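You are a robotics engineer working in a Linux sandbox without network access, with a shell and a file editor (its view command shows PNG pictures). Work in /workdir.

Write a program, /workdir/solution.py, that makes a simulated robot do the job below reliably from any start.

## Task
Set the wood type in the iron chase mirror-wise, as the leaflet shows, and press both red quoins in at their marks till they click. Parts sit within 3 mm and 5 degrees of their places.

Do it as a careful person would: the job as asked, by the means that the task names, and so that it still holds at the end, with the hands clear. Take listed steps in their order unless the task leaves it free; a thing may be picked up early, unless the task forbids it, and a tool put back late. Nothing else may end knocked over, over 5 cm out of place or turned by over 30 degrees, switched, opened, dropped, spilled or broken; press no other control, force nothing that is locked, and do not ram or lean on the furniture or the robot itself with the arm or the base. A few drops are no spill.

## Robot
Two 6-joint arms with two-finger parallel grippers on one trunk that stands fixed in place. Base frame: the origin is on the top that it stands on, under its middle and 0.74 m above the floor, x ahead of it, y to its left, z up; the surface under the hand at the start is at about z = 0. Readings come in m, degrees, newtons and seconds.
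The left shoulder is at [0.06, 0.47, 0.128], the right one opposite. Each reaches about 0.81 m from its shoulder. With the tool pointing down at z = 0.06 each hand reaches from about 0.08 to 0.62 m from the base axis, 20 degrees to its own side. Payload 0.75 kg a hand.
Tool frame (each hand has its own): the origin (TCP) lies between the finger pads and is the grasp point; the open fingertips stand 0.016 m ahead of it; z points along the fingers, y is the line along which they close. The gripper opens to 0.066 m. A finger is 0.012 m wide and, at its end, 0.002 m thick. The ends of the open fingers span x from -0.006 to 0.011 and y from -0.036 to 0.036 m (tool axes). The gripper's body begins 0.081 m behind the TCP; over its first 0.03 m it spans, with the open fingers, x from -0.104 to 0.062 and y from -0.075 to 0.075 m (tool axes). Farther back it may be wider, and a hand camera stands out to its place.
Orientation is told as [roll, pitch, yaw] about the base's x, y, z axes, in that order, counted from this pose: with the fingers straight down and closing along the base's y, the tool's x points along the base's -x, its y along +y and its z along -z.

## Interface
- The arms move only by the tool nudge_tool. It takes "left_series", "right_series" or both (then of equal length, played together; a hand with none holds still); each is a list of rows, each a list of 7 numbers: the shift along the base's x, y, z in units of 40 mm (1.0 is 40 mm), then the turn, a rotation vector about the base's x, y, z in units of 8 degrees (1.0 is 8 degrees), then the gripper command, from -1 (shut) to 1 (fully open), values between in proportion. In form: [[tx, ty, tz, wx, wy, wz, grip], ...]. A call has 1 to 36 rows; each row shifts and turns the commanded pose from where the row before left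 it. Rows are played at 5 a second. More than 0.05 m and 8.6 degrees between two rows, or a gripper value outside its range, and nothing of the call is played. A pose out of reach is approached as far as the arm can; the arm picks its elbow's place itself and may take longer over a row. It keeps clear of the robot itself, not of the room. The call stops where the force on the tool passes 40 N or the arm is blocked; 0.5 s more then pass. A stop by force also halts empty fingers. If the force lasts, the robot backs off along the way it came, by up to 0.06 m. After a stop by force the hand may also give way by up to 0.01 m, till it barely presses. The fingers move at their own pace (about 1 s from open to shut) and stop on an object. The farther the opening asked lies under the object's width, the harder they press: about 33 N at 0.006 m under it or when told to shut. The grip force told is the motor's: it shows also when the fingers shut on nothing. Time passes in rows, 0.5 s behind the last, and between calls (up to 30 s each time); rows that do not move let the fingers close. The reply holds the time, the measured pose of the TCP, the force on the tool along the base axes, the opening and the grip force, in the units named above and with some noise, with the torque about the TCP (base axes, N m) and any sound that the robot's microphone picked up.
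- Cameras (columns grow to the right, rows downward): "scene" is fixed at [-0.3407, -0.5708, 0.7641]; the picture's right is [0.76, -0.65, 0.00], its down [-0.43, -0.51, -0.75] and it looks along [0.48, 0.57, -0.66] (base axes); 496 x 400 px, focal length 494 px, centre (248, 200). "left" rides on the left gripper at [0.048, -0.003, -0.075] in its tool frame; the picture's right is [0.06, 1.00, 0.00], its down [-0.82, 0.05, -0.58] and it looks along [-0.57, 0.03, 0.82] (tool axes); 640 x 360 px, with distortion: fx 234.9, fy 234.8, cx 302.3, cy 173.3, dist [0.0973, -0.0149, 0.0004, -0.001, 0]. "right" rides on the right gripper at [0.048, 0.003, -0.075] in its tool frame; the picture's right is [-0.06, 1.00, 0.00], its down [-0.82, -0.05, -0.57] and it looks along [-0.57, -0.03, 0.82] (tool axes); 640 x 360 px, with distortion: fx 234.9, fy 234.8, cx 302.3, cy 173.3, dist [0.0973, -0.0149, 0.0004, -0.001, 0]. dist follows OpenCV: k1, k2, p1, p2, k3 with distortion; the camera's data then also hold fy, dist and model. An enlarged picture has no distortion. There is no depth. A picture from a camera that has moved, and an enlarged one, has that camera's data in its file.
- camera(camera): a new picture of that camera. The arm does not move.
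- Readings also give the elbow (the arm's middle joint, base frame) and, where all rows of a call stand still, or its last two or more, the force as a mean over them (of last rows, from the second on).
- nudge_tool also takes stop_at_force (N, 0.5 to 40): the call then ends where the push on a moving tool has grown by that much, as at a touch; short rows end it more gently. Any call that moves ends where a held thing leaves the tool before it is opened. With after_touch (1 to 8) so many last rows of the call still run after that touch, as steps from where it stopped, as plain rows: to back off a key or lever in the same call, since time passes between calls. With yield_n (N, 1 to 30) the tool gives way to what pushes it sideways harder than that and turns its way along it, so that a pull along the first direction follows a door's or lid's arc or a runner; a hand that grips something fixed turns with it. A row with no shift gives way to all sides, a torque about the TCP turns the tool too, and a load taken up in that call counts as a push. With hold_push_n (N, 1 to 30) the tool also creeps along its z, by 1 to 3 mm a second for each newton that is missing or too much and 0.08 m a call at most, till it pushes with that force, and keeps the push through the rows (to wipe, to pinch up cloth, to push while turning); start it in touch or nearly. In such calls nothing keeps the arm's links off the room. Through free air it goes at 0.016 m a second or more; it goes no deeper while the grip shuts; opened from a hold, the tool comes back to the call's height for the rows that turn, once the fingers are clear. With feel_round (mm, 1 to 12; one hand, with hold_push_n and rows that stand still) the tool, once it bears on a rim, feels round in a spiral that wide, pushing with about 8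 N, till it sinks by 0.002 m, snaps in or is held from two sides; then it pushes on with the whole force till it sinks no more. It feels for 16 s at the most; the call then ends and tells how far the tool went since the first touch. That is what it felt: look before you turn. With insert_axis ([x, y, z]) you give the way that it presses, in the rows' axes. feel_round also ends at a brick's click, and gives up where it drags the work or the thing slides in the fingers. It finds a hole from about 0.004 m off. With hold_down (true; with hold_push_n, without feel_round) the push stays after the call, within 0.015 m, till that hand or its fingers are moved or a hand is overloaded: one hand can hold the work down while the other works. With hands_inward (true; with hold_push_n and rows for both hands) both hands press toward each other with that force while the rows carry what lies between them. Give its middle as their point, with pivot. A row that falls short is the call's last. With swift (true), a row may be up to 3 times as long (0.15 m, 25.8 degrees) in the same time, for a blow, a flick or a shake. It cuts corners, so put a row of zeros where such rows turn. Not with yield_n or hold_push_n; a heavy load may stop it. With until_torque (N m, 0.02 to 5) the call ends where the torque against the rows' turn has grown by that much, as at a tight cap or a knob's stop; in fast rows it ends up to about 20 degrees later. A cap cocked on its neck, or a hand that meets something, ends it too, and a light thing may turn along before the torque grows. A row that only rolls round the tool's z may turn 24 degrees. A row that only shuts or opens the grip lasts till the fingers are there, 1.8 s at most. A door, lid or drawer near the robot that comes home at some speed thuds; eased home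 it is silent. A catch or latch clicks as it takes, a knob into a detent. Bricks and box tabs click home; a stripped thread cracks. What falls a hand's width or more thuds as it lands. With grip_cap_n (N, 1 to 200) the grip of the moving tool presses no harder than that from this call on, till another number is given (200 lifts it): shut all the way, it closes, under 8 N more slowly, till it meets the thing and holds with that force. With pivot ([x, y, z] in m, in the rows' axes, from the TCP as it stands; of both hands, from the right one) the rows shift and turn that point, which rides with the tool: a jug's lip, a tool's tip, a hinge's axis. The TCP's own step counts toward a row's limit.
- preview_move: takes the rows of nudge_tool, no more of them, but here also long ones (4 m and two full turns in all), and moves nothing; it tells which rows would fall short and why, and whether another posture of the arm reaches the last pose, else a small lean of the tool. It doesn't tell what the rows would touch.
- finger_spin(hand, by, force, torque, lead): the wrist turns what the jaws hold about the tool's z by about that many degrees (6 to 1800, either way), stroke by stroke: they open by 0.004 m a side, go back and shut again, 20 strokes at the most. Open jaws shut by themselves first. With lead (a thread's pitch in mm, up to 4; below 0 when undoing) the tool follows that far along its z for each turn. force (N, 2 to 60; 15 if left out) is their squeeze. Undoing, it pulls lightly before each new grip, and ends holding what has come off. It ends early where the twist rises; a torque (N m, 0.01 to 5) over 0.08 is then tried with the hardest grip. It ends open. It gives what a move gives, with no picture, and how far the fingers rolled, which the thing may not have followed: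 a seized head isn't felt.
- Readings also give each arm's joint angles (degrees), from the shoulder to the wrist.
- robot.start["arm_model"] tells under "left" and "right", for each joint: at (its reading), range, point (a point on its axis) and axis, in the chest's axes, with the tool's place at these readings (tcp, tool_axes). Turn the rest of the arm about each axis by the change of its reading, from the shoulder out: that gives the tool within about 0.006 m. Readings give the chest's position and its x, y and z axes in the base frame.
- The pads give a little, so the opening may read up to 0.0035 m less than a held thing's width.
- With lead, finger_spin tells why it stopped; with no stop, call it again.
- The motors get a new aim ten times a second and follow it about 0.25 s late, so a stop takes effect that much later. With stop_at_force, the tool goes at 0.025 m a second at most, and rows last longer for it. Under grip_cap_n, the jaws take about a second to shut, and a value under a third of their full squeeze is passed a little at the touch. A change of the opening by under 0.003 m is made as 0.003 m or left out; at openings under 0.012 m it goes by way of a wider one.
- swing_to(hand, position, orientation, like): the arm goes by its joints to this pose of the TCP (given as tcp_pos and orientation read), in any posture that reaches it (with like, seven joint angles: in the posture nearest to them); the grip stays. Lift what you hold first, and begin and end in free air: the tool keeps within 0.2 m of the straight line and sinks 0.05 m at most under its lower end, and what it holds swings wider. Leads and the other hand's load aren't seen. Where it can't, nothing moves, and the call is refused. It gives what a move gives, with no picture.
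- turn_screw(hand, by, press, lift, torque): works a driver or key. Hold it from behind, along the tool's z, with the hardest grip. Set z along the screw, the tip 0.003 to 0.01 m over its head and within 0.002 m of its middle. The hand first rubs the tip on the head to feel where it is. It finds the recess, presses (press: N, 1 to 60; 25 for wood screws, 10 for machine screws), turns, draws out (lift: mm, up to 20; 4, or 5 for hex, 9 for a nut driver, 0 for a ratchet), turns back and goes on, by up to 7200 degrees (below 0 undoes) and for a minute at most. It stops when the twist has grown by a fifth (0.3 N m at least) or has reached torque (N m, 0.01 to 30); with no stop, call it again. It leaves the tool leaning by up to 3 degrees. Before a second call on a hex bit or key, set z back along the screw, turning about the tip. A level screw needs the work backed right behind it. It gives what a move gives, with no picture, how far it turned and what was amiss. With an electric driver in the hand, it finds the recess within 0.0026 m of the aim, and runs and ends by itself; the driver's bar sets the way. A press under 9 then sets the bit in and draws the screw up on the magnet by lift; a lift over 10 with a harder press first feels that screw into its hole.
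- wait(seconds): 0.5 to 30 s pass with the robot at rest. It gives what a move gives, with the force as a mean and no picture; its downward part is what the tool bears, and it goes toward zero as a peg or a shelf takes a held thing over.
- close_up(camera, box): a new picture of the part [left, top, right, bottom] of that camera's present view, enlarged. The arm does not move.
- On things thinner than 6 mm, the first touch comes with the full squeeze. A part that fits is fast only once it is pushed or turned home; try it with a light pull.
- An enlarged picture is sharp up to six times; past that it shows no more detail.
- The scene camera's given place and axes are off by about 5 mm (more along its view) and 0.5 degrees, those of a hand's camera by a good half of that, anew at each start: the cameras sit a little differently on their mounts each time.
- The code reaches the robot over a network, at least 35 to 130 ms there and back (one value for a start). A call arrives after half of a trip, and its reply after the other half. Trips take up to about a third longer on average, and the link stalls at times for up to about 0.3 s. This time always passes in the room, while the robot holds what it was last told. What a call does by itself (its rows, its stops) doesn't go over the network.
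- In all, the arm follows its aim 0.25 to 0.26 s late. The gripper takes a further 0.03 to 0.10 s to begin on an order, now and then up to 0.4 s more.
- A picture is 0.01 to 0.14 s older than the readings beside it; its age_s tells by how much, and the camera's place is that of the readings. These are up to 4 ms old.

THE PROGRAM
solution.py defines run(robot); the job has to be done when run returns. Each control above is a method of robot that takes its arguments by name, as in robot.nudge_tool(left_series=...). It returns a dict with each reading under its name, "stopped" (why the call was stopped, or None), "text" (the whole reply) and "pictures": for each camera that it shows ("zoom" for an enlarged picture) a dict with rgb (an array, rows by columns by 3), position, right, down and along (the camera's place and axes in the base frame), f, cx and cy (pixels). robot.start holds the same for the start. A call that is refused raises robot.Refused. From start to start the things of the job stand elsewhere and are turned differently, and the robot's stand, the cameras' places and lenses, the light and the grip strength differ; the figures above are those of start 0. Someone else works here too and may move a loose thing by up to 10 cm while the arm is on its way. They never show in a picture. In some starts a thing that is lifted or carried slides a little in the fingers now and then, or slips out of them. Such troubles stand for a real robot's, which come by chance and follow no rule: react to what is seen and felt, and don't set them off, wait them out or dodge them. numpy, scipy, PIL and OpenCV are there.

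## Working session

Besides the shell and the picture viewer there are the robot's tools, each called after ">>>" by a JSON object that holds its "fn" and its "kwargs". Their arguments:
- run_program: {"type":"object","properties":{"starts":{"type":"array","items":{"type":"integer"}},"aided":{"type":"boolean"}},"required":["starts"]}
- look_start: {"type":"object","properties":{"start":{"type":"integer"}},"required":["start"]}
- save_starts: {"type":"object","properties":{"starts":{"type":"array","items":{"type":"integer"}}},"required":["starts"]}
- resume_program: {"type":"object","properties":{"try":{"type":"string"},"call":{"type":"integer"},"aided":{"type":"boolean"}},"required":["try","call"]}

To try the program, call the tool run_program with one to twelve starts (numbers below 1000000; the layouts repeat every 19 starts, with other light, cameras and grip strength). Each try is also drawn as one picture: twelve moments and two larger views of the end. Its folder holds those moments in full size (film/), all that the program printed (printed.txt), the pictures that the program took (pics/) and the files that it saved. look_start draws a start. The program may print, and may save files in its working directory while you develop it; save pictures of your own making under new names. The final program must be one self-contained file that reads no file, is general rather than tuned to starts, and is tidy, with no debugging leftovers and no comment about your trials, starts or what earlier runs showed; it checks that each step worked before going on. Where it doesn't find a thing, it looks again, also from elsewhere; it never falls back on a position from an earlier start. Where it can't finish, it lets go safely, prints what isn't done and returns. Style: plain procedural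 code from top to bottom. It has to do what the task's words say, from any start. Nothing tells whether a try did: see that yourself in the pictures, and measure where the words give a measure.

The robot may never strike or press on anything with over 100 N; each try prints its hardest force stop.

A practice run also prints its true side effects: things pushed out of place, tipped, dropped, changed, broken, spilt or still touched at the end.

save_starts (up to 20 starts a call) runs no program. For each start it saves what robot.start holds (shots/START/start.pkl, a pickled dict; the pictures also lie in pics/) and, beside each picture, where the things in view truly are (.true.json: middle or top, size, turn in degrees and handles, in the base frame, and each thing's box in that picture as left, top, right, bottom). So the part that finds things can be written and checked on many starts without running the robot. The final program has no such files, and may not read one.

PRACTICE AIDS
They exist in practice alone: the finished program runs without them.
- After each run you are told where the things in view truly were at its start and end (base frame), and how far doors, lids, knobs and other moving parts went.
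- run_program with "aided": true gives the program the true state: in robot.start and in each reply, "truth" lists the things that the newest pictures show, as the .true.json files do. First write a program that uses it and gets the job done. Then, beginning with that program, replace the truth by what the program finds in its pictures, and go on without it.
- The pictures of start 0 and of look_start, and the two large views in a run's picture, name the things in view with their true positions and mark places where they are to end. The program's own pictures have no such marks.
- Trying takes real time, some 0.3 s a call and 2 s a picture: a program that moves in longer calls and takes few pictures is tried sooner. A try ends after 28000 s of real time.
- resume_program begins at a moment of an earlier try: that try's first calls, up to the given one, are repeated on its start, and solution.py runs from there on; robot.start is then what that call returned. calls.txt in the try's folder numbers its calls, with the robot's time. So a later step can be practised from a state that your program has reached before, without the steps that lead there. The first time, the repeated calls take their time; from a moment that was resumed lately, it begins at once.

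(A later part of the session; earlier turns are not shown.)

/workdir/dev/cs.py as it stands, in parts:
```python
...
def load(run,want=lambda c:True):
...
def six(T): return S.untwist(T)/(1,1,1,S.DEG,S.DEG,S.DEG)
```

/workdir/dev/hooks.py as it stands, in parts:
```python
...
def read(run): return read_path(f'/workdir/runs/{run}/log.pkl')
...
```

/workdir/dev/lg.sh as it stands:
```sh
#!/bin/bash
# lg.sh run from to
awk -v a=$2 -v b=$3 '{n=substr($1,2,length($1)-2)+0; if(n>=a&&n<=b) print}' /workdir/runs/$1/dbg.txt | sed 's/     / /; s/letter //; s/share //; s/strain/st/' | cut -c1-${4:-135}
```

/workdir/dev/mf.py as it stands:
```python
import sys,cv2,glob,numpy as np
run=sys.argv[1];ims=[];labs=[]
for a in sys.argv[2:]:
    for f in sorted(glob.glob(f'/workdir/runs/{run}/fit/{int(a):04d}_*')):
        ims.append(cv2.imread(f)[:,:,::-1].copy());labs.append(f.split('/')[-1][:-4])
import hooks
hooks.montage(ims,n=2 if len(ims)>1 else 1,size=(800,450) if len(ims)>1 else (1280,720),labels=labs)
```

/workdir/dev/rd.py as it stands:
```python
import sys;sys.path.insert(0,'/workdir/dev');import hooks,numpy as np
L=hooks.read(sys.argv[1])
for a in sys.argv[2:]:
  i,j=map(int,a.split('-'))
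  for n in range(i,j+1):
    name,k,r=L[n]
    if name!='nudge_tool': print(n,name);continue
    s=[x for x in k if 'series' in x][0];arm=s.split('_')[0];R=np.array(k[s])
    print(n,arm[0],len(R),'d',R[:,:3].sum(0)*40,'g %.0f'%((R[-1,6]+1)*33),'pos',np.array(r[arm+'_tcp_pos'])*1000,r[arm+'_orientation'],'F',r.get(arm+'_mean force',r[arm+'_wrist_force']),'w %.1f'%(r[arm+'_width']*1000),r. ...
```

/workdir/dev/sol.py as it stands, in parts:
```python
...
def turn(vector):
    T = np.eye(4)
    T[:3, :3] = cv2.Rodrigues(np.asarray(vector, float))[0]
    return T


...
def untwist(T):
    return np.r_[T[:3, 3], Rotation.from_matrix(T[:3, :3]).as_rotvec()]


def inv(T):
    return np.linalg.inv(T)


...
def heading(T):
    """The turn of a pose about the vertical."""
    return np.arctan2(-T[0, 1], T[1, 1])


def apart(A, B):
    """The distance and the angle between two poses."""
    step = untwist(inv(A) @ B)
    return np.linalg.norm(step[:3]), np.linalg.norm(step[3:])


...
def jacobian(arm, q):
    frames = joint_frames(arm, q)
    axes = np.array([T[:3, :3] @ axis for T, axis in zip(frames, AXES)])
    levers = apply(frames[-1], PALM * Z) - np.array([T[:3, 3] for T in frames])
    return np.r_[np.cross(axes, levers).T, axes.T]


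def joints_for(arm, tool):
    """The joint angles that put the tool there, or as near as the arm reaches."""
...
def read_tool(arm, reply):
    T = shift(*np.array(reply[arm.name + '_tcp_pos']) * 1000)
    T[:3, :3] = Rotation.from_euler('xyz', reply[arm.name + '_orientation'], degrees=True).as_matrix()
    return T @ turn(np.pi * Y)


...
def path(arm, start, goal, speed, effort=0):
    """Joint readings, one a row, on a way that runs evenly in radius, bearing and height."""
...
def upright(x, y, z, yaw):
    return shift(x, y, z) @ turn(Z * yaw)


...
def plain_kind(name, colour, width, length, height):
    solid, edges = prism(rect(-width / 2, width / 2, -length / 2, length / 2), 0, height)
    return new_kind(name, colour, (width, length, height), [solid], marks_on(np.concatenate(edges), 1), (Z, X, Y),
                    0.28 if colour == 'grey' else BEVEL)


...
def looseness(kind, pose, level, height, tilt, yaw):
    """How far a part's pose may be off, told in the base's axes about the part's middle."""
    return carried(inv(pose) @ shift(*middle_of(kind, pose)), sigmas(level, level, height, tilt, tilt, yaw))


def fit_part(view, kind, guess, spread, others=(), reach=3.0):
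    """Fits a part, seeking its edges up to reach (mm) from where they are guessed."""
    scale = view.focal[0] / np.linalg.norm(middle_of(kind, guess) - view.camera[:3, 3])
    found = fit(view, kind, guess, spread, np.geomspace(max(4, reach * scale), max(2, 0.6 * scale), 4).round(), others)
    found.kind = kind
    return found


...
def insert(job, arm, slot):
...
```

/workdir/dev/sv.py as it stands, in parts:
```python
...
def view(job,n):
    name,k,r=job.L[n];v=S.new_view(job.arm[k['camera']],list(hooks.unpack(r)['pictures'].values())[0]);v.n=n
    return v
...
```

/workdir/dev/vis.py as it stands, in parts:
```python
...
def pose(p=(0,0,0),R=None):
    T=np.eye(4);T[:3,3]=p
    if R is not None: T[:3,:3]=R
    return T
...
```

```bash
cd /workdir && grep -v "chase " runs/020_start2/dbg.txt | cut -c1-120 | head -70; python3 dev/rd.py 020_start2 117-135
```

```text
[478] !! force 2.5 narrow spacer
[484]     push narrow spacer 0.0 0.2 -0.5 0.0 0.2 0.5
[485]     back -4.8 -1.0 0.9 -0.3 0.3 0.7
[490]     place narrow spacer share 0.92 n 159 strain 3.3 | -11.1 78.3 0.2 -0.2 -0.4 -90.1
[490] !! force 2.5 letter S
[496]     push letter S 0.5 1.4 -1.4 -0.1 0.3 0.6
[497]     back -4.3 1.5 -0.6 -0.2 0.4 0.7
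[502]     place letter S share 0.83 n 370 strain 2.7 | -11.5 56.6 0.6 0.3 -0.0 -90.2
[502] !! force 2.5 letter T
[508]     push letter T 0.0 1.5 0.5 -0.2 0.2 0.3
[509]     back -4.7 1.6 2.2 -0.4 0.3 0.6
[514]     place letter T share 0.82 n 258 strain 4.3 | -11.3 30.9 0.5 0.1 -0.5 -89.9
[514] !! force 2.5 letter N
[520]     push letter N -0.2 1.8 -0.0 0.0 0.5 0.3
[521]     back -5.7 3.3 1.6 -0.2 0.6 0.6
[526]     place letter N share 0.78 n 358 strain 3.5 | -11.2 1.9 0.4 0.0 -0.5 -89.9
[526] !! force 2.5 letter I
[532]     push letter I -0.2 0.9 -0.3 -0.0 0.4 0.5
[533]     back -5.2 1.1 1.7 -0.2 0.7 0.7
[538]     place letter I share 0.59 n 250 strain 4.7 | -11.2 -22.1 0.6 0.5 0.0 -90.3
[538] !! force 2.5 letter R
[544]     push letter R 0.0 1.1 -1.1 0.0 0.6 0.5
[545]     back -4.1 1.6 0.8 -0.1 0.7 0.7
[550]     place letter R share 0.82 n 305 strain 3.0 | -11.3 -43.6 0.6 -0.0 -0.5 -89.9
[550] !! force 2.5 letter P
[557]     push letter P -2.0 -0.7 -1.9 0.1 0.6 -0.3
[558]     back -6.6 -1.3 -2.2 0.0 0.8 -0.5
[563]     place letter P share 0.71 n 333 strain 3.2 | -11.1 -72.9 0.6 0.4 -0.5 -90.0
[563] !! force 4 narrow spacer
[570]     push narrow spacer 0.7 0.9 0.5 -0.4 0.6 0.6
[571]     back -3.9 1.6 2.0 -0.4 0.5 0.9
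[576]     place narrow spacer share 0.89 n 157 strain 1.4 | -11.0 78.4 0.2 -0.1 -0.2 -90.2
[576] !! force 4 letter I
[582]     push letter I -0.0 -0.1 -0.4 -0.4 0.8 0.4
[583]     back -4.9 1.4 1.1 -0.5 1.1 0.5
[588]     place letter I share 0.90 n 214 strain 4.6 | -11.2 -21.4 0.5 -0.0 -0.6 -90.1
[588] !! force 4 letter R
[594]     push letter R 0.2 -0.5 -0.1 -0.3 0.9 0.6
[595]     back -5.3 0.6 0.5 -0.1 0.9 0.7
[600]     place letter R share 0.82 n 340 strain 4.5 | -11.2 -43.4 0.5 -0.2 -0.6 -89.8
[600] !! force 5.5 narrow spacer
[606]     push narrow spacer 1.0 0.4 1.6 -0.4 0.5 0.4
[607]     back -3.0 0.6 3.8 -0.4 0.6 0.4
[612]     place narrow spacer share 0.57 n 130 strain 2.4 | -10.8 80.4 -0.1 0.0 -0.1 -90.8
[612] !! force 5.5 letter I
[620] Traceback (most recent call last):
  File "/workdir/dev/dbg.py", line 68, in run
    (G.get('after_resume') or G['set_forme'])(job)
    ~~~~~~~~~~~~~~~~~~~~~~~~~~~~~~~~~~~~~~~~~^^^^^
  File "solution.py", line 1711, in after_resume
    push_home(job,[slot],force,LEAN)
    ~~~~~~~~~^^^^^^^^^^^^^^^^^^^^^^^
  File "solution.py", line 1528, in push_home
    ~~~~~~^^^^^^^^^^^^^^^^^^^^^^^^^^^^^^^^^^^^^^^^^^^^^^^^^^
  File "solution.py", line 267, in settle
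    move(arm, goal, speed)
    ~~~~^^^^^^^^^^^^^^^^^^
  File "solution.py", line 256, in move
    play(arm, aims + [aims[-1] if touching else eased])
    ~~~~^^^^^^^^^^^^^^^^^^^^^^^^^^^^^^^^^^^^^^^^^^^^^^^
  File "solution.py", line 215, in play
    raise Trouble('the %s arm was stopped: %s' % (arm.name, reply['stopped'] or 'out of reach'))
<run_path>.Trouble: the left arm was stopped: stopped in row 8 (left hand): the force on the tool passed its limit at 40

117 l 9 d [-33.27  -9.21  19.5 ] g 0 pos [242.6 -43.6  32.8] [21.5, 1.2, -90.9] F [3.31, -11.82, -3.14] w 0.0  
118 l 7 d [-6.66  1.2  11.49] g 0 pos [236.9 -43.4  53.1] [21.3, 1.0, -91.0] F [2.4, -5.2, -2.0] w 0.0  
119 l 7 d [ 1.08  1.39 28.67] g 0 pos [237.2 -43.4  85.1] [21.3, 0.9, -91.0] F [1.1, -7.8, 1.1] w 0.0  
120 l 1 d [0. 0. 0.] g 66 pos [237.3 -43.6  85.3] [21.3, 0.9, -91.0] F [-1.05, 6.59, -1.26] w 65.5  
121 camera
122 close_up
123 l 8 d [  6.4  120.61 -12.96] g 66 pos [241.9  76.   76.4] [22.6, 1.2, -91.3] F [0.9, -6.1, 1.0] w 65.5  
124 camera
125 l 1 d [0. 0. 0.] g 0 pos [242.2  76.3  76.5] [22.6, 1.2, -91.3] F [0.42, -3.02, -0.72] w 0.0  
126 l 6 d [ -0.7   -0.01 -19.89] g 0 pos [242.1  77.2  57.9] [22.4, 1.0, -91.6] F [1.0, -6.4, 1.2] w 0.0  
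127 l 8 d [ -0.8   -0.91 -24.26] g 0 pos [242.2  78.8  33.7] [22.6, 1.1, -91.3] F [1.3, -0.9, -1.0] w 0.0  
128 l 10 d [29.33  8.55 -5.11] g 0 pos [248.9  78.2  33.8] [22.0, 0.7, -91.1] F [-19.47, 6.67, 5.91] w 0.0  
129 l 10 d [-27.79  -6.57  12.61] g 0 pos [244.9  78.4  36.1] [21.9, 0.7, -91.1] F [2.87, -9.69, -2.9] w 0.0  
130 l 7 d [-4.97 -0.45 17.36] g 0 pos [239.1  79.1  57.2] [21.9, 0.8, -91.2] F [0.7, -0.7, -1.0] w 0.0  
131 l 7 d [ 0.88  1.59 29.24] g 0 pos [239.8  79.5  86.9] [21.9, 1.0, -91.3] F [-0.6, 0.8, -3.4] w 0.0  
132 l 1 d [0. 0. 0.] g 66 pos [239.7  79.2  86.8] [21.7, 0.9, -91.4] F [0.42, -2.52, -1.3] w 66.1  
133 camera
134 close_up
135 l 7 d [   1.64 -102.14   -5.34] g 66 pos [243.1 -22.6  78.3] [22.3, 1.4, -91.5] F [1.2, -4.8, -0.2] w 66.1  
```

```bash
cd /workdir && python3 dev/rd.py 020_start2 5-8 17-19 29-31 91-93 103-105; cat > dev/st1.py <<'E'
import sys;sys.path.insert(0,'/workdir/dev');import hooks,numpy as np
import sol as S
run=sys.argv[1];L=hooks.read(run)
class R: pass
for n in map(int,sys.argv[2:]):
    name,k,r=L[n];side=[x for x in k if 'series' in x][0].split('_')[0]
    arm=S.Record(name=side,shoulder=np.array([60,470*(1 if side=='left' else -1),128.]),offset=np.zeros(6))
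    # joint change of aim relative to the previous reading
    T0=S.read_tool(arm,L[n-1][2]);T1=S.read_tool(arm,r);q1=S.joints_for(arm,T1);q0=S.joints_for(arm,T0)
    A=T0.copy()
    for row in k[side+'_series']:
        A[:3,3]+=np.array(row[:3])*40;A[:3,:3]=S.turn(np.array(row[3:6])*8*S.DEG)[:3,:3]@A[:3,:3]
    qa=S.joints_for(arm,A)
    def tau(r,q): return S.jacobian(arm,q).T@np.r_[r.get(side+'_mean force',r[side+'_wrist_force']),np.array(r[side+'_wrist_torque'])*1000]/1000
    dt=tau(r,q1)-tau(L[n-1][2],q0)
    print(n,'err deg',(qa-q1)/S.DEG,'dtau',dt,'k',-dt/(qa-q1))
E
python3 dev/st1.py 020_start2 6 18 30 42 92 104 116 128
```

```text
5 l 7 d [  0.23  -0.87 -23.85] g 0 pos [232.7  75.2  31.9] [22.4, 1.3, -91.5] F [-0.7, 5.7, -1.6] w 0.0  
6 l 8 d [25.62  3.17 -5.52] g 0 pos [247.9  75.8  31.5] [22.3, 1.1, -91.0] F [-11.16, 9.59, 1.86] w 0.0  
7 l 7 d [-17.29  -1.75  11.72] g 0 pos [243.1  74.6  32.9] [22.2, 0.8, -90.8] F [3.23, -10.38, -3.56] w 0.0  
8 l 7 d [-5.8  -1.83 16.29] g 0 pos [236.2  72.9  54.9] [22.1, 0.7, -91.0] F [1.1, -3.7, -0.7] w 0.0  
17 l 8 d [  0.04  -0.2  -23.89] g 0 pos [234.9  55.6  32.2] [22.2, 1.2, -91.4] F [0.8, -4.6, 0.5] w 0.0  
18 l 8 d [24.42  3.41 -6.16] g 0 pos [248.1  56.6  31. ] [22.0, 1.2, -90.9] F [-11.61, 12.25, 1.18] w 0.0  
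19 l 7 d [-17.77  -1.13  12.01] g 0 pos [243.4  56.8  31.8] [21.9, 1.1, -90.8] F [3.24, -9.27, -4.16] w 0.0  
29 l 7 d [ -0.61  -0.89 -23.79] g 0 pos [235.5  27.3  34.5] [22.3, 1.3, -91.5] F [2.2, -7.0, -0.8] w 0.0  
30 l 8 d [26.08  4.36 -7.43] g 0 pos [247.8  29.5  33.4] [21.9, 1.4, -91.2] F [-10.65, 10.64, 2.17] w 0.0  
31 l 7 d [-19.61  -1.5   15.54] g 0 pos [243.1  29.6  35.2] [21.9, 1.2, -90.9] F [3.01, -10.81, -3.44] w 0.0  
91 l 7 d [  0.11  -0.59 -23.68] g 0 pos [241.6  77.   33. ] [22.4, 0.9, -91.3] F [1.7, -4.2, -1.5] w 0.0  
92 l 9 d [23.65  6.17 -5.4 ] g 0 pos [248.5  78.2  32.4] [21.9, 0.7, -90.9] F [-14.96, 7.16, 3.81] w 0.0  
93 l 9 d [-22.32  -3.52  12.06] g 0 pos [243.9  78.9  33.9] [22.0, 0.7, -90.6] F [3.07, -8.05, -4.48] w 0.0  
103 l 7 d [  1.14  -0.4  -23.87] g 0 pos [241.8 -23.1  32.4] [22.4, 1.5, -91.5] F [-0.8, 4.2, -1.5] w 0.0  
104 l 9 d [31.39  8.09 -4.75] g 0 pos [247.9 -22.8  32.1] [21.6, 1.0, -91.2] F [-15.25, 6.65, 0.88] w 0.0  
105 l 9 d [-31.59  -7.41  13.99] g 0 pos [243.1 -21.3  33.7] [21.3, 0.9, -91.1] F [3.72, -14.63, -2.06] w 0.0  
6 err deg [ 1.26  1.12 -0.6   0.5   0.02  0.58] dtau [-3.24 -0.59  1.66 -1.32  1.05  0.03] k [  147.7     29.9    157.68   149.71 -2716.11    -3.41]
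18 err deg [ 1.27  1.09 -0.63  0.58 -0.02  0.48] dtau [-2.2   1.22  6.21 -1.79  2.99  0.03] k [   99.24   -64.14   562.96   176.68 11092.46    -3.62]
30 err deg [ 1.43  1.39 -0.9   0.76 -0.01  0.16] dtau [-2.47  0.43  5.79 -1.74  3.52  0.  ] k [   99.02   -17.64   369.2    131.81 15589.83    -1.1 ]
42 err deg [ 1.47  1.38 -0.67  0.85 -0.04  0.16] dtau [-3.39  0.12  3.71 -1.56  2.54  0.08] k [ 132.25   -5.14  315.95  105.86 4149.21  -27.15]
92 err deg [ 1.93  1.24 -0.71  1.17  0.15 -0.02] dtau [-4.56 -0.89  4.   -2.16  2.11  0.08] k [ 135.56   41.14  321.24  106.35 -811.6   282.99]
104 err deg [ 2.4   1.11 -0.76  1.49  0.29  0.06] dtau [-6.76 -0.78  0.9  -2.25  0.52  0.09] k [ 161.39   40.53   68.27   86.42 -102.01  -84.66]
116 err deg [ 2.54  1.14 -0.03  1.53 -0.29  0.07] dtau [-6.06 -0.3   3.01 -2.3   2.2   0.05] k [ 136.76   15.11 6850.61   86.4   441.26  -38.52]
128 err deg [ 2.72  1.23 -0.52  1.53  0.19 -0.3 ] dtau [-7.03 -2.11  2.39 -2.27  1.13  0.18] k [ 148.16   98.37  265.96   85.09 -350.12   34.7 ]
```

```bash
cd /workdir && cat > dev/st2.py <<'E'
import sys;sys.path.insert(0,'/workdir/dev');import hooks,numpy as np
import sol as S
for run in sys.argv[1:]:
  L=hooks.read(run);last={};out={'left':[],'right':[]}
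  for n,(name,k,r) in enumerate(L):
    if name!='nudge_tool': continue
    side=[x for x in k if 'series' in x][0].split('_')[0]
    arm=S.Record(name=side,shoulder=np.array([60,470*(1 if side=='left' else -1),128.]),offset=np.zeros(6))
    p=last.get(side);last[side]=r
    if p is None or r['stopped']: continue
    T0=S.read_tool(arm,p);T1=S.read_tool(arm,r);q1=S.joints_for(arm,T1);q0=S.joints_for(arm,T0)
    A=T0.copy()
    for row in k[side+'_series']:
        A[:3,3]+=np.array(row[:3])*40;A[:3,:3]=S.turn(np.array(row[3:6])*8*S.DEG)[:3,:3]@A[:3,:3]
    if S.apart(T0,T1)[0]>25: continue
    qa=S.joints_for(arm,A)
    def tau(r,q): return S.jacobian(arm,q).T@np.r_[r.get(side+'_mean force',r[side+'_wrist_force']),np.array(r[side+'_wrist_torque'])*1000]/1000
    out[side].append(np.r_[qa-q1,tau(p,q0)-tau(r,q1)])
  for side,D in out.items():
    D=np.array(D)
    if len(D)<5: continue
    s=''
    for j in range(6):
        m=abs(D[:,j])>(0.7 if j!=1 else 1.5)*S.DEG
        s+=' %6.0f(%2d)'%(np.median(D[m,6+j]/D[m,j]) if m.any() else 0,m.sum())
    print(run,side[0],s)
E
python3 dev/st2.py 016_start0 016_start1 017_start0 017_start1 019_start0 019_start1 019_start2 019_start3 020_start2; grep -n "43" dev/*.py | grep -i "stiff\|kp" | head
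```

```text
016_start0 l     143( 2)     66( 6)    130( 6)      4( 3)     10( 3)      0( 0)
016_start0 r     160(12)    139(18)    271(20)     45(12)     53(18)      0( 0)
016_start1 l     164(17)     60(67)    255(72)     64( 9)    172(37)      6( 2)
016_start1 r     155( 7)    120( 6)    290( 9)     21( 4)    172( 4)     -2( 1)
017_start0 l     143( 8)     61( 8)    312( 5)     69( 8)    129( 8)      0( 0)
017_start0 r     155( 8)    155( 5)    338(11)     58( 6)    144(10)      0( 0)
017_start1 l     143(13)     21(52)     14(65)      2(82)     16(75)      1(12)
017_start1 r      95( 7)     -3(40)     12(58)      2(77)     -2(65)     -1(14)
019_start0 l     108(30)     48(35)    241(37)     90(31)     20(26)     -0( 7)
019_start0 r     143(14)     21(16)    287(20)     48(18)     56(19)      0( 0)
019_start1 l     113(38)     71(59)    156(43)     87(33)      3(28)     -1( 5)
019_start1 r     142(11)    150(14)    354(26)     43( 9)    102(13)      4( 6)
019_start2 l     126(33)     68(39)    258(36)     92(26)    136(23)     -1( 6)
019_start2 r     158( 8)    135(13)    198(19)     22( 8)    120(17)      2( 4)
019_start3 l     161( 8)     52(13)    180(12)     11(13)     17(14)     -1( 4)
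019_start3 r     139( 8)     89(10)     75(17)      6(12)     68(13)     -1( 5)
020_start2 l     119(20)     -1(11)    324(10)     95(15)      0( 0)      0( 0)
020_start2 r     120( 2)     16( 1)    213( 2)    102( 2)      0( 0)      0( 0)
dev/old13.py:82:STIFFNESS = np.array([43, 265, 227, 78, 37, 10.4]) * 1000       # N mm a radian
dev/sol.py:83:STIFFNESS = np.array([43, 265, 227, 78, 37, 10.4]) * 1000       # N mm a radian
dev/stiff.py:26:    s=least_squares(res,np.r_[np.zeros(6),43,265,227,78,37,10,np.zeros(6)],loss='soft_l1',f_scale=0.2)
```

```bash
cd /workdir && for r in 019_start0 019_start1 019_start2 019_start3; do echo $r; grep -h " down \| place " runs/$r/dbg.txt | awk '/ down /{printf "\n%s d %s %s %s |",$1,$3,$4,$5; f=1; next} f{n=NF; printf " %s %s -> %s %s %s",$3,$4,$(n-5),$(n-4),$(n-3); f=0}' | sed 's/letter //' ; echo; done | cut -c1-70 | paste - - | column -t -s$'\t' | head -40
```

```text
bash: column: command not found
```

```bash
cd /workdir && cat > dev/dn.py <<'E'
import sys,re
for run in sys.argv[1:]:
    out=[];cur=None
    for l in open(f'/workdir/runs/{run}/dbg.txt'):
        w=l.replace('letter ','').replace(' spacer','').replace(' reglet','').split()
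        if len(w)>2 and w[1]=='down': cur=(cur or '')+' (%s %s %s)'%tuple(w[2:5])
        elif len(w)>2 and w[1]=='place' and cur: out.append('%s%s>%s,%s'%(w[2],cur,w[-6],w[-5]));cur=None
    print(run,' | '.join(out))
E
python3 dev/dn.py 019_start0 019_start1 019_start2 019_start3
```

```text
019_start0 & (1.5 -0.4 0.1)>33.8,68.2 | wide (-0.2 0.7 1.5)>34.2,38.0 | S (1.5 -0.0 0.4)>33.9,11.2 | T (-0.0 -1.4 0.4)>30.8,-14.0 | O (-1.2 0.5 -0.2)>33.9,-42.8 | P (0.4 0.5 0.0)>35.1,-72.5 | thin (-3.8 2.1 2.6)>0.2,3.6 | narrow (0.3 -0.0 0.7)>-18.9,77.8 | S (-1.2 0.3 2.2)>-18.9,56.1 | T (-0.8 1.0 1.3)>-17.9,30.5 | N (1.2 0.8 -0.0)>-18.2,1.4 | I (-1.4 -0.2 1.4)>-19.1,-18.2 | R (-0.2 0.3 -0.0)>-17.7,-43.7 | P (-1.6 -0.9 4.3) (-2.3 -0.4 3.7) (-3.1 -0.7 3.0)>-20.5,-71.4
019_start1 & (1.2 -1.2 0.6)>34.7,68.3 | wide (-0.0 0.3 0.4)>34.5,36.8 | S (-1.8 0.8 2.2)>35.7,13.2 | T (-1.1 -0.3 0.8)>33.7,-13.6 | O (-1.4 -0.9 1.2)>32.3,-43.3 | P (-0.3 0.8 -0.3)>36.7,-72.3 | thin (-3.9 2.2 2.8)>1.3,1.1 | narrow (0.1 -0.5 0.7)>-19.7,78.1 | S (0.5 -0.7 0.4)>-16.8,56.2 | T (0.7 -0.8 0.2)>-17.4,29.9 | N (0.4 -0.9 -0.2)>-21.5,1.7 | I (-1.3 0.9 0.6)>-18.7,-20.4 | R (-0.7 -0.5 0.3)>-17.1,-43.9 | P (-2.3 -0.4 0.9)>-20.3,-71.8 | thick (-5.6 -2.9 -1.4)>-45.9,10.0
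019_start2 & (0.5 0.4 1.8)>33.9,67.5 | wide (0.6 -0.8 1.0)>33.0,33.9 | S (-0.2 1.2 2.4)>35.8,9.7 | T (-0.0 -1.5 -0.3)>35.6,-15.4 | O (-0.3 0.7 0.9)>35.3,-44.7 | P (-1.0 0.3 0.3)>36.6,-72.5 | thin (-3.1 1.9 1.7)>0.6,0.7 | narrow (0.7 -0.3 1.4)>-20.0,76.6 | S (0.3 -1.3 0.4)>-17.9,55.8 | T (-0.4 1.2 2.3)>-17.5,28.8 | N (0.1 1.0 -0.2)>-15.8,1.2 | I (-0.4 1.6 1.3)>-15.9,-22.0 | R (-1.4 -1.2 0.5)>-18.0,-43.8 | P (-1.7 -0.6 3.0)>-19.7,-72.1 | thick (-7.0 -2.9 -1.1)>-46.1,10.1 | quoin (-0.5 -0.5 1.3)>-53.3,45.4 | quoin (-1.0 -0.9 2.2)>-53.1,-45.4
019_start3 & (-1.5 0.3 2.1)>34.6,67.4 | wide (-0.1 1.3 0.6)>35.4,36.1 | S (-0.1 -2.1 0.5)>30.4,11.9 | T (-0.8 -0.1 0.8)>34.1,-15.1 | O (0.3 1.4 0.1)>36.5,-42.6 | P (-0.5 -1.0 0.2)>31.8,-71.9 | thin (-6.6 3.1 3.1) (-7.3 2.8 2.3)>-0.7,7.5
```

```bash
cd /workdir && dev/lg.sh 019_start2 519 546; python3 dev/rd.py 019_start2 535-543; python3 dev/mf.py 019_start2 530 533 545
```

```text
[519] chase  0.92 n 196 st 0.1 | -0.5 -0.4 -0.3 -0.0 -0.0 0.0
[519] place narrow spacer 0.86 n 113 st 2.3 | -10.4 78.4 0.0 0.1 -0.4 -90.1
[519] place S 0.81 n 382 st 1.7 | -10.8 56.5 0.8 0.5 0.2 -89.7
[519] place T 0.76 n 330 st 6.7 | -10.8 30.4 1.0 0.1 -0.6 -90.2
[519] place N 0.76 n 409 st 3.6 | -10.7 2.1 0.7 0.6 -0.4 -89.9
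[519] place I 0.84 n 271 st 5.7 | -10.8 -21.3 1.0 0.0 -0.4 -89.9
[519] place R 0.81 n 404 st 4.6 | -10.8 -43.3 1.0 0.4 -0.3 -89.8
[519] place P 0.85 n 314 st 5.0 | -10.8 -72.2 1.2 0.0 -0.5 -89.9
[519] thick reglet 382.3 -316.4 0.9 1.3 -0.6 -97.5 right cost 0.0 grip 0.0 0.0 11.0 0.0 0.0 0.0  t 1158
[523] identify thick reglet 0.85 n 415 st 3.0 | 384.2 -314.7 -2.2 1.8 -0.2 -97.5
[525] second thick reglet 0.84 n 278 st 4.7 | 384.6 -312.9 -3.3 1.8 -0.2 -97.5
[529] grip thick reglet 0.82 n 219 st 4.3 | moved -2.3 0.2 -0.1 -0.2 -1.2 -0.2 | grip 2.2 -0.2 10.7 0.2 1.1 0.2 w 11.5
[533] grip thick reglet 0.78 n 222 st 2.0 | moved -1.9 0.1 0.0 -0.0 -0.8 0.1 | grip 4.0 -0.3 10.6 0.2 1.9 0.1 w 11.5
[534] chase  0.79 n 146 st 0.1 | 0.0 -0.1 -0.5 0.0 0.1 0.1
[536] near 6.4 -0.4 5.9 -0.0 0.0 0.1
[537] low 6.7 -0.3 0.0 -0.3 0.1 -0.2
[538] left -5.8 -2.8 3.4 0.1 -2.6 0.3
[539] down -7.0 -2.9 -1.1 0.1 0.0 0.0
[544] chase  0.74 n 319 st 0.3 | 0.1 0.2 -0.0 -0.1 0.2 0.2
[545] place thick reglet 0.64 n 292 st 6.8 | -46.1 10.1 -0.4 0.3 0.4 -90.0
535 r 6 d [  0.56  -2.36 -16.97] g 0 pos [244.2  -8.3  62.3] [1.5, 1.6, 88.6] F [-1.6, -1.8, -2.0] w 11.5  
536 r 8 d [ -1.13  -2.77 -25.33] g 0 pos [244.2  -8.4  49.7] [1.5, 1.7, 88.6] F [0.49, 1.73, 2.85] w 11.5  
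537 r 7 d [ 3.08 -1.88 -8.42] g 0 pos [244.4  -9.1  43.9] [1.7, 1.6, 88.3] F [-1.99, 1.63, 5.58] w 11.5  
538 r 8 d [-5.34 16.49  5.42] g 0 pos [241.8   2.9  41.9] [1.4, 1.0, 88.8] F [-3.73, -11.3, -0.31] w 11.5  
539 r 7 d [ 1.16  2.82 11.69] g 0 pos [241.8   2.9  37.3] [1.4, -1.6, 88.4] F [3.1, 7.22, 1.24] w 11.5  
540 r 9 d [ 0.11 -3.41  1.16] g 0 pos [241.6   2.4  37.8] [1.5, -1.6, 88.4] F [-1.07, -0.85, -4.72] w 11.5  
541 r 1 d [0. 0. 0.] g 17 pos [239.3   2.3  38.5] [1.5, -1.3, 88.4] F [-2.24, -1.76, -4.0] w 17.3  
542 r 10 d [-4.21 -1.85 36.81] g 17 pos [239.4   2.   83.9] [1.5, -1.3, 88.5] F [-0.2, 1.0, -1.6] w 17.5  
543 r 1 d [0. 0. 0.] g 66 pos [239.2   1.2  84.2] [1.6, -1.0, 88.5] F [-0.57, -2.4, -2.34] w 65.9  
```

View /workdir/view/a.png

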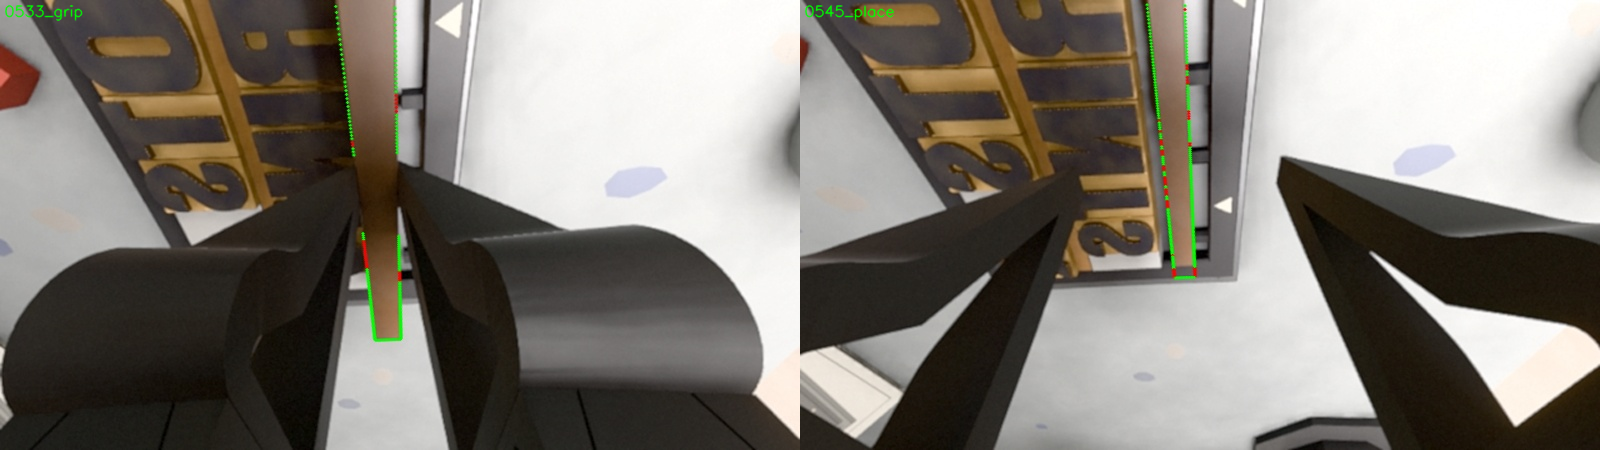

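```bash
cd /workdir && python3 - <<'E'
import json,glob
seen=set()
for f in sorted(glob.glob('shots/*/pics/*.true.json'))[:60]:
    d=json.load(open(f))
    for t in (d if isinstance(d,list) else d.get('things',d.values())):
        if isinstance(t,dict) and ('reglet' in t.get('name','') or 'spacer' in t.get('name','') or 'quoin' in t.get('name','')):
            k=(t['name'],str(t.get('size')))
            if k not in seen: seen.add(k);print(k,t.get('middle'))
E
cat dev/cs.py; cat dev/c5.py
```

```text
('wide spacer', '[0.026, 0.042, 0.016]') None
('thin reglet', '[0.172, 0.008, 0.016]') None
('narrow spacer', '[0.016, 0.042, 0.016]') None
('thick reglet', '[0.172, 0.013, 0.016]') None
('wedge quoin', '[0.044, 0.016, 0.022]') None
import sys,pickle,numpy as np,cv2,types
sys.path.insert(0,'/workdir/dev');import hooks,sol as S
KIND={k.name:k for k in S.KINDS}
def load(run,want=lambda c:True):
    L=hooks.read(run);C=hooks.read_path(f'/workdir/runs/{run}/cases.pkl');C=C[0] if isinstance(C[0],list) else C
    arms={}
    rb=types.SimpleNamespace(start=hooks.unpack(L[0][2]))
    for c in filter(want,C):
        r=hooks.unpack(L[c['n']][2]);pic=list(r['pictures'].values())[0]
        arm=S.new_arm(rb,c['arm'],1 if c['arm']=='left' else -1);arm.mount=c['mount'];arm.width=c['width']
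        v=S.new_view(arm,pic);v.camera=c['camera'];v.hand=c['hand']
        c=types.SimpleNamespace(**c);c.view=v;c.kind=KIND.get(c.kind);c.run=run
        yield c
def six(T): return S.untwist(T)/(1,1,1,S.DEG,S.DEG,S.DEG)
from cs import *
import collections
from multiprocessing import Pool
def one(run):
    out=[]
    for c in load(run):
        if c.what=='chase':
            sp=S.carried(S.inv(c.pose)@c.view.hand,S.sigmas(2.5,2.5,2.5,.6,.6,.6))
            f=S.fit(c.view,S.CHASE,c.pose,sp,(12,6,3,2),c.others)
            g=S.fit(c.view,S.CHASE,c.pose@S.shift(14,11),sp*.3,(6,3,2),c.others)
        else:
            sp=S.looseness(c.kind,c.pose,1.5,1,.7,1.5)
            f=S.fit_part(c.view,c.kind,c.pose,sp,c.others,2)
            g=S.fit_part(c.view,c.kind,c.pose@S.shift(7,9)@S.turn(S.Z*.3),sp,c.others,2)
        out.append((c.what+' '+(c.kind.colour+('L' if c.kind.size[0]>60 else '') if c.kind else ''),c.share,f.share,g.share,run,c.n,six(S.inv(c.pose)@f.pose)))
    return out
if __name__=='__main__':
    with Pool(2) as P: R=sum(P.map(one,[f'017_start{i}' for i in range(4)]),[])
    for k in sorted({r[0] for r in R}):
        A=np.array([r[1:4] for r in R if r[0]==k]);D=np.array([r[6] for r in R if r[0]==k])
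        print('%-16s %3d'%(k,len(A)),'old',np.percentile(A[:,0],(0,10,50)),'new',np.percentile(A[:,1],(0,10,50)),'false',np.percentile(A[:,2],(50,90,100)),'shift',D.std(0))
    print([(r[0],r[4][-1],r[5],round(r[2],2)) for r in R if r[2]<.5])
```

```bash
cd /workdir && sed -i 's/arm=S.new_arm(rb,c\[.arm.\],1 if c\[.arm.\]==.left. else -1)/arm=S.new_arm(rb,c["arm"],1 if c["arm"]=="left" else -1,[])/' dev/cs.py && cat > dev/c6.py <<'E'
from cs import *
C=[c for r in ['017_start0','017_start1','017_start2','017_start3','019_start0','019_start1','019_start2','019_start3'] for c in load(r,lambda c:'reglet' in c['kind'] and c['what'] in('identify','second','grip') and c['pose'][2,2]>.9 and c['share']>.6 and c['n']<600)]
for name,widths in (('thin',(7.4,7.7,8,8.3)),('thick',(12.1,12.4,12.7,13))):
  for what in ('identify','second','grip'):
    cs=[c for c in C if c.kind.name.startswith(name) and c.what==what]
    for w in widths:
      k=S.plain_kind('r','wood',171.8,w,16);out=[]
      for c in cs:
        g=c.pose if what=='grip' else S.upright(*c.pose[:2,3],0,S.heading(c.pose))
        for i in range(3):
            f=S.fit_part(c.view,k,g,S.looseness(k,g,3,3,1,2),c.others,3);g=f.pose
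        e=six(S.inv(c.view.hand)@f.pose) if what=='grip' else six(S.inv(S.upright(*f.pose[:2,3],0,S.heading(f.pose)))@f.pose)
        out.append((f.share,e[2],S.untwist(S.inv(c.view.hand)@f.pose)[0],np.arcsin((S.inv(c.view.hand)@f.pose)[0,2])/S.DEG,np.arcsin(f.pose[2,:2]@f.pose[:2,:2].T@c.view.hand[:2,0])/S.DEG))
      out=np.array(out);print(name,what,w,len(cs),'share z x pitchhand pitch',np.median(out,0),out.std(0))
E
cd dev && python3 c6.py
```

```text
thin identify 7.4 6 share z x pitchhand pitch [  0.74  10.   -47.31  -4.8    4.75] [0.07 5.57 0.9  2.7  2.96]
thin identify 7.7 6 share z x pitchhand pitch [  0.76   6.06 -48.12  -4.1    4.15] [0.04 2.67 1.77 1.12 0.98]
thin identify 8 6 share z x pitchhand pitch [  0.81   2.25 -49.17  -1.86   1.73] [0.03 2.23 1.53 1.11 0.89]
thin identify 8.3 6 share z x pitchhand pitch [  0.87  -1.99 -49.81   0.34  -0.22] [0.03 1.81 1.65 0.84 0.64]
thin second 7.4 6 share z x pitchhand pitch [ 0.87 12.72 15.57  0.43  0.27] [0.03 1.74 2.47 1.11 1.06]
thin second 7.7 6 share z x pitchhand pitch [ 0.87  7.73 10.46  0.79 -0.1 ] [0.03 1.52 1.84 1.16 1.1 ]
thin second 8 6 share z x pitchhand pitch [ 0.88  6.35  6.7   0.82 -0.09] [0.03 1.59 3.2  1.06 1.  ]
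thin second 8.3 6 share z x pitchhand pitch [ 0.88  2.48  2.2   1.06 -0.26] [0.03 1.55 3.28 1.07 1.03]
thin grip 7.4 12 share z x pitchhand pitch [ 0.87  0.26 12.19 -0.5  -0.65] [0.03 0.89 2.44 1.18 2.63]
thin grip 7.7 12 share z x pitchhand pitch [ 0.87 -2.74  7.71 -0.25 -0.87] [0.03 0.97 2.49 1.21 2.7 ]
thin grip 8 12 share z x pitchhand pitch [ 0.88 -5.72  4.07 -0.18 -1.41] [0.03 1.32 1.99 1.26 2.79]
thin grip 8.3 12 share z x pitchhand pitch [ 0.88 -8.77 -0.05  0.11 -1.58] [0.03 1.21 2.61 1.26 2.84]
thick identify 12.1 2 share z x pitchhand pitch [  0.86   4.07 -45.53  -1.79   1.28] [0.01 0.81 4.78 0.75 0.65]
thick identify 12.4 2 share z x pitchhand pitch [  0.89   1.18 -47.73  -1.07   0.55] [0.03 0.03 3.15 0.38 0.29]
thick identify 12.7 2 share z x pitchhand pitch [  0.88  -1.53 -50.04  -0.59   0.07] [0.04 0.86 1.28 0.16 0.26]
thick identify 13 2 share z x pitchhand pitch [  0.84  -4.19 -51.58   0.46  -0.98] [0.02 1.48 0.29 0.29 0.39]
thick second 12.1 2 share z x pitchhand pitch [ 0.89  3.18  4.28 -1.19  0.5 ] [0.03 0.13 0.39 0.81 0.37]
thick second 12.4 2 share z x pitchhand pitch [ 0.89  0.78  1.28 -1.14  0.45] [0.03 0.06 0.46 0.79 0.35]
thick second 12.7 2 share z x pitchhand pitch [ 0.89 -1.7  -1.72 -1.03  0.34] [0.03 0.05 0.58 0.85 0.4 ]
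thick second 13 2 share z x pitchhand pitch [ 0.89 -4.11 -4.72 -0.97  0.28] [0.03 0.02 0.7  0.86 0.42]
thick grip 12.1 4 share z x pitchhand pitch [ 0.88 -4.81  3.17 -1.99  3.09] [0.08 0.84 0.63 0.51 1.93]
thick grip 12.4 4 share z x pitchhand pitch [ 0.88 -6.75 -0.02 -2.01  3.06] [0.08 0.87 0.62 0.51 1.95]
thick grip 12.7 4 share z x pitchhand pitch [ 0.88 -8.71 -2.77 -1.9   3.03] [0.08 0.97 0.61 0.5  1.9 ]
thick grip 13 4 share z x pitchhand pitch [  0.88 -10.66  -5.89  -1.89   3.01] [0.08 1.01 0.6  0.49 1.9 ]
```

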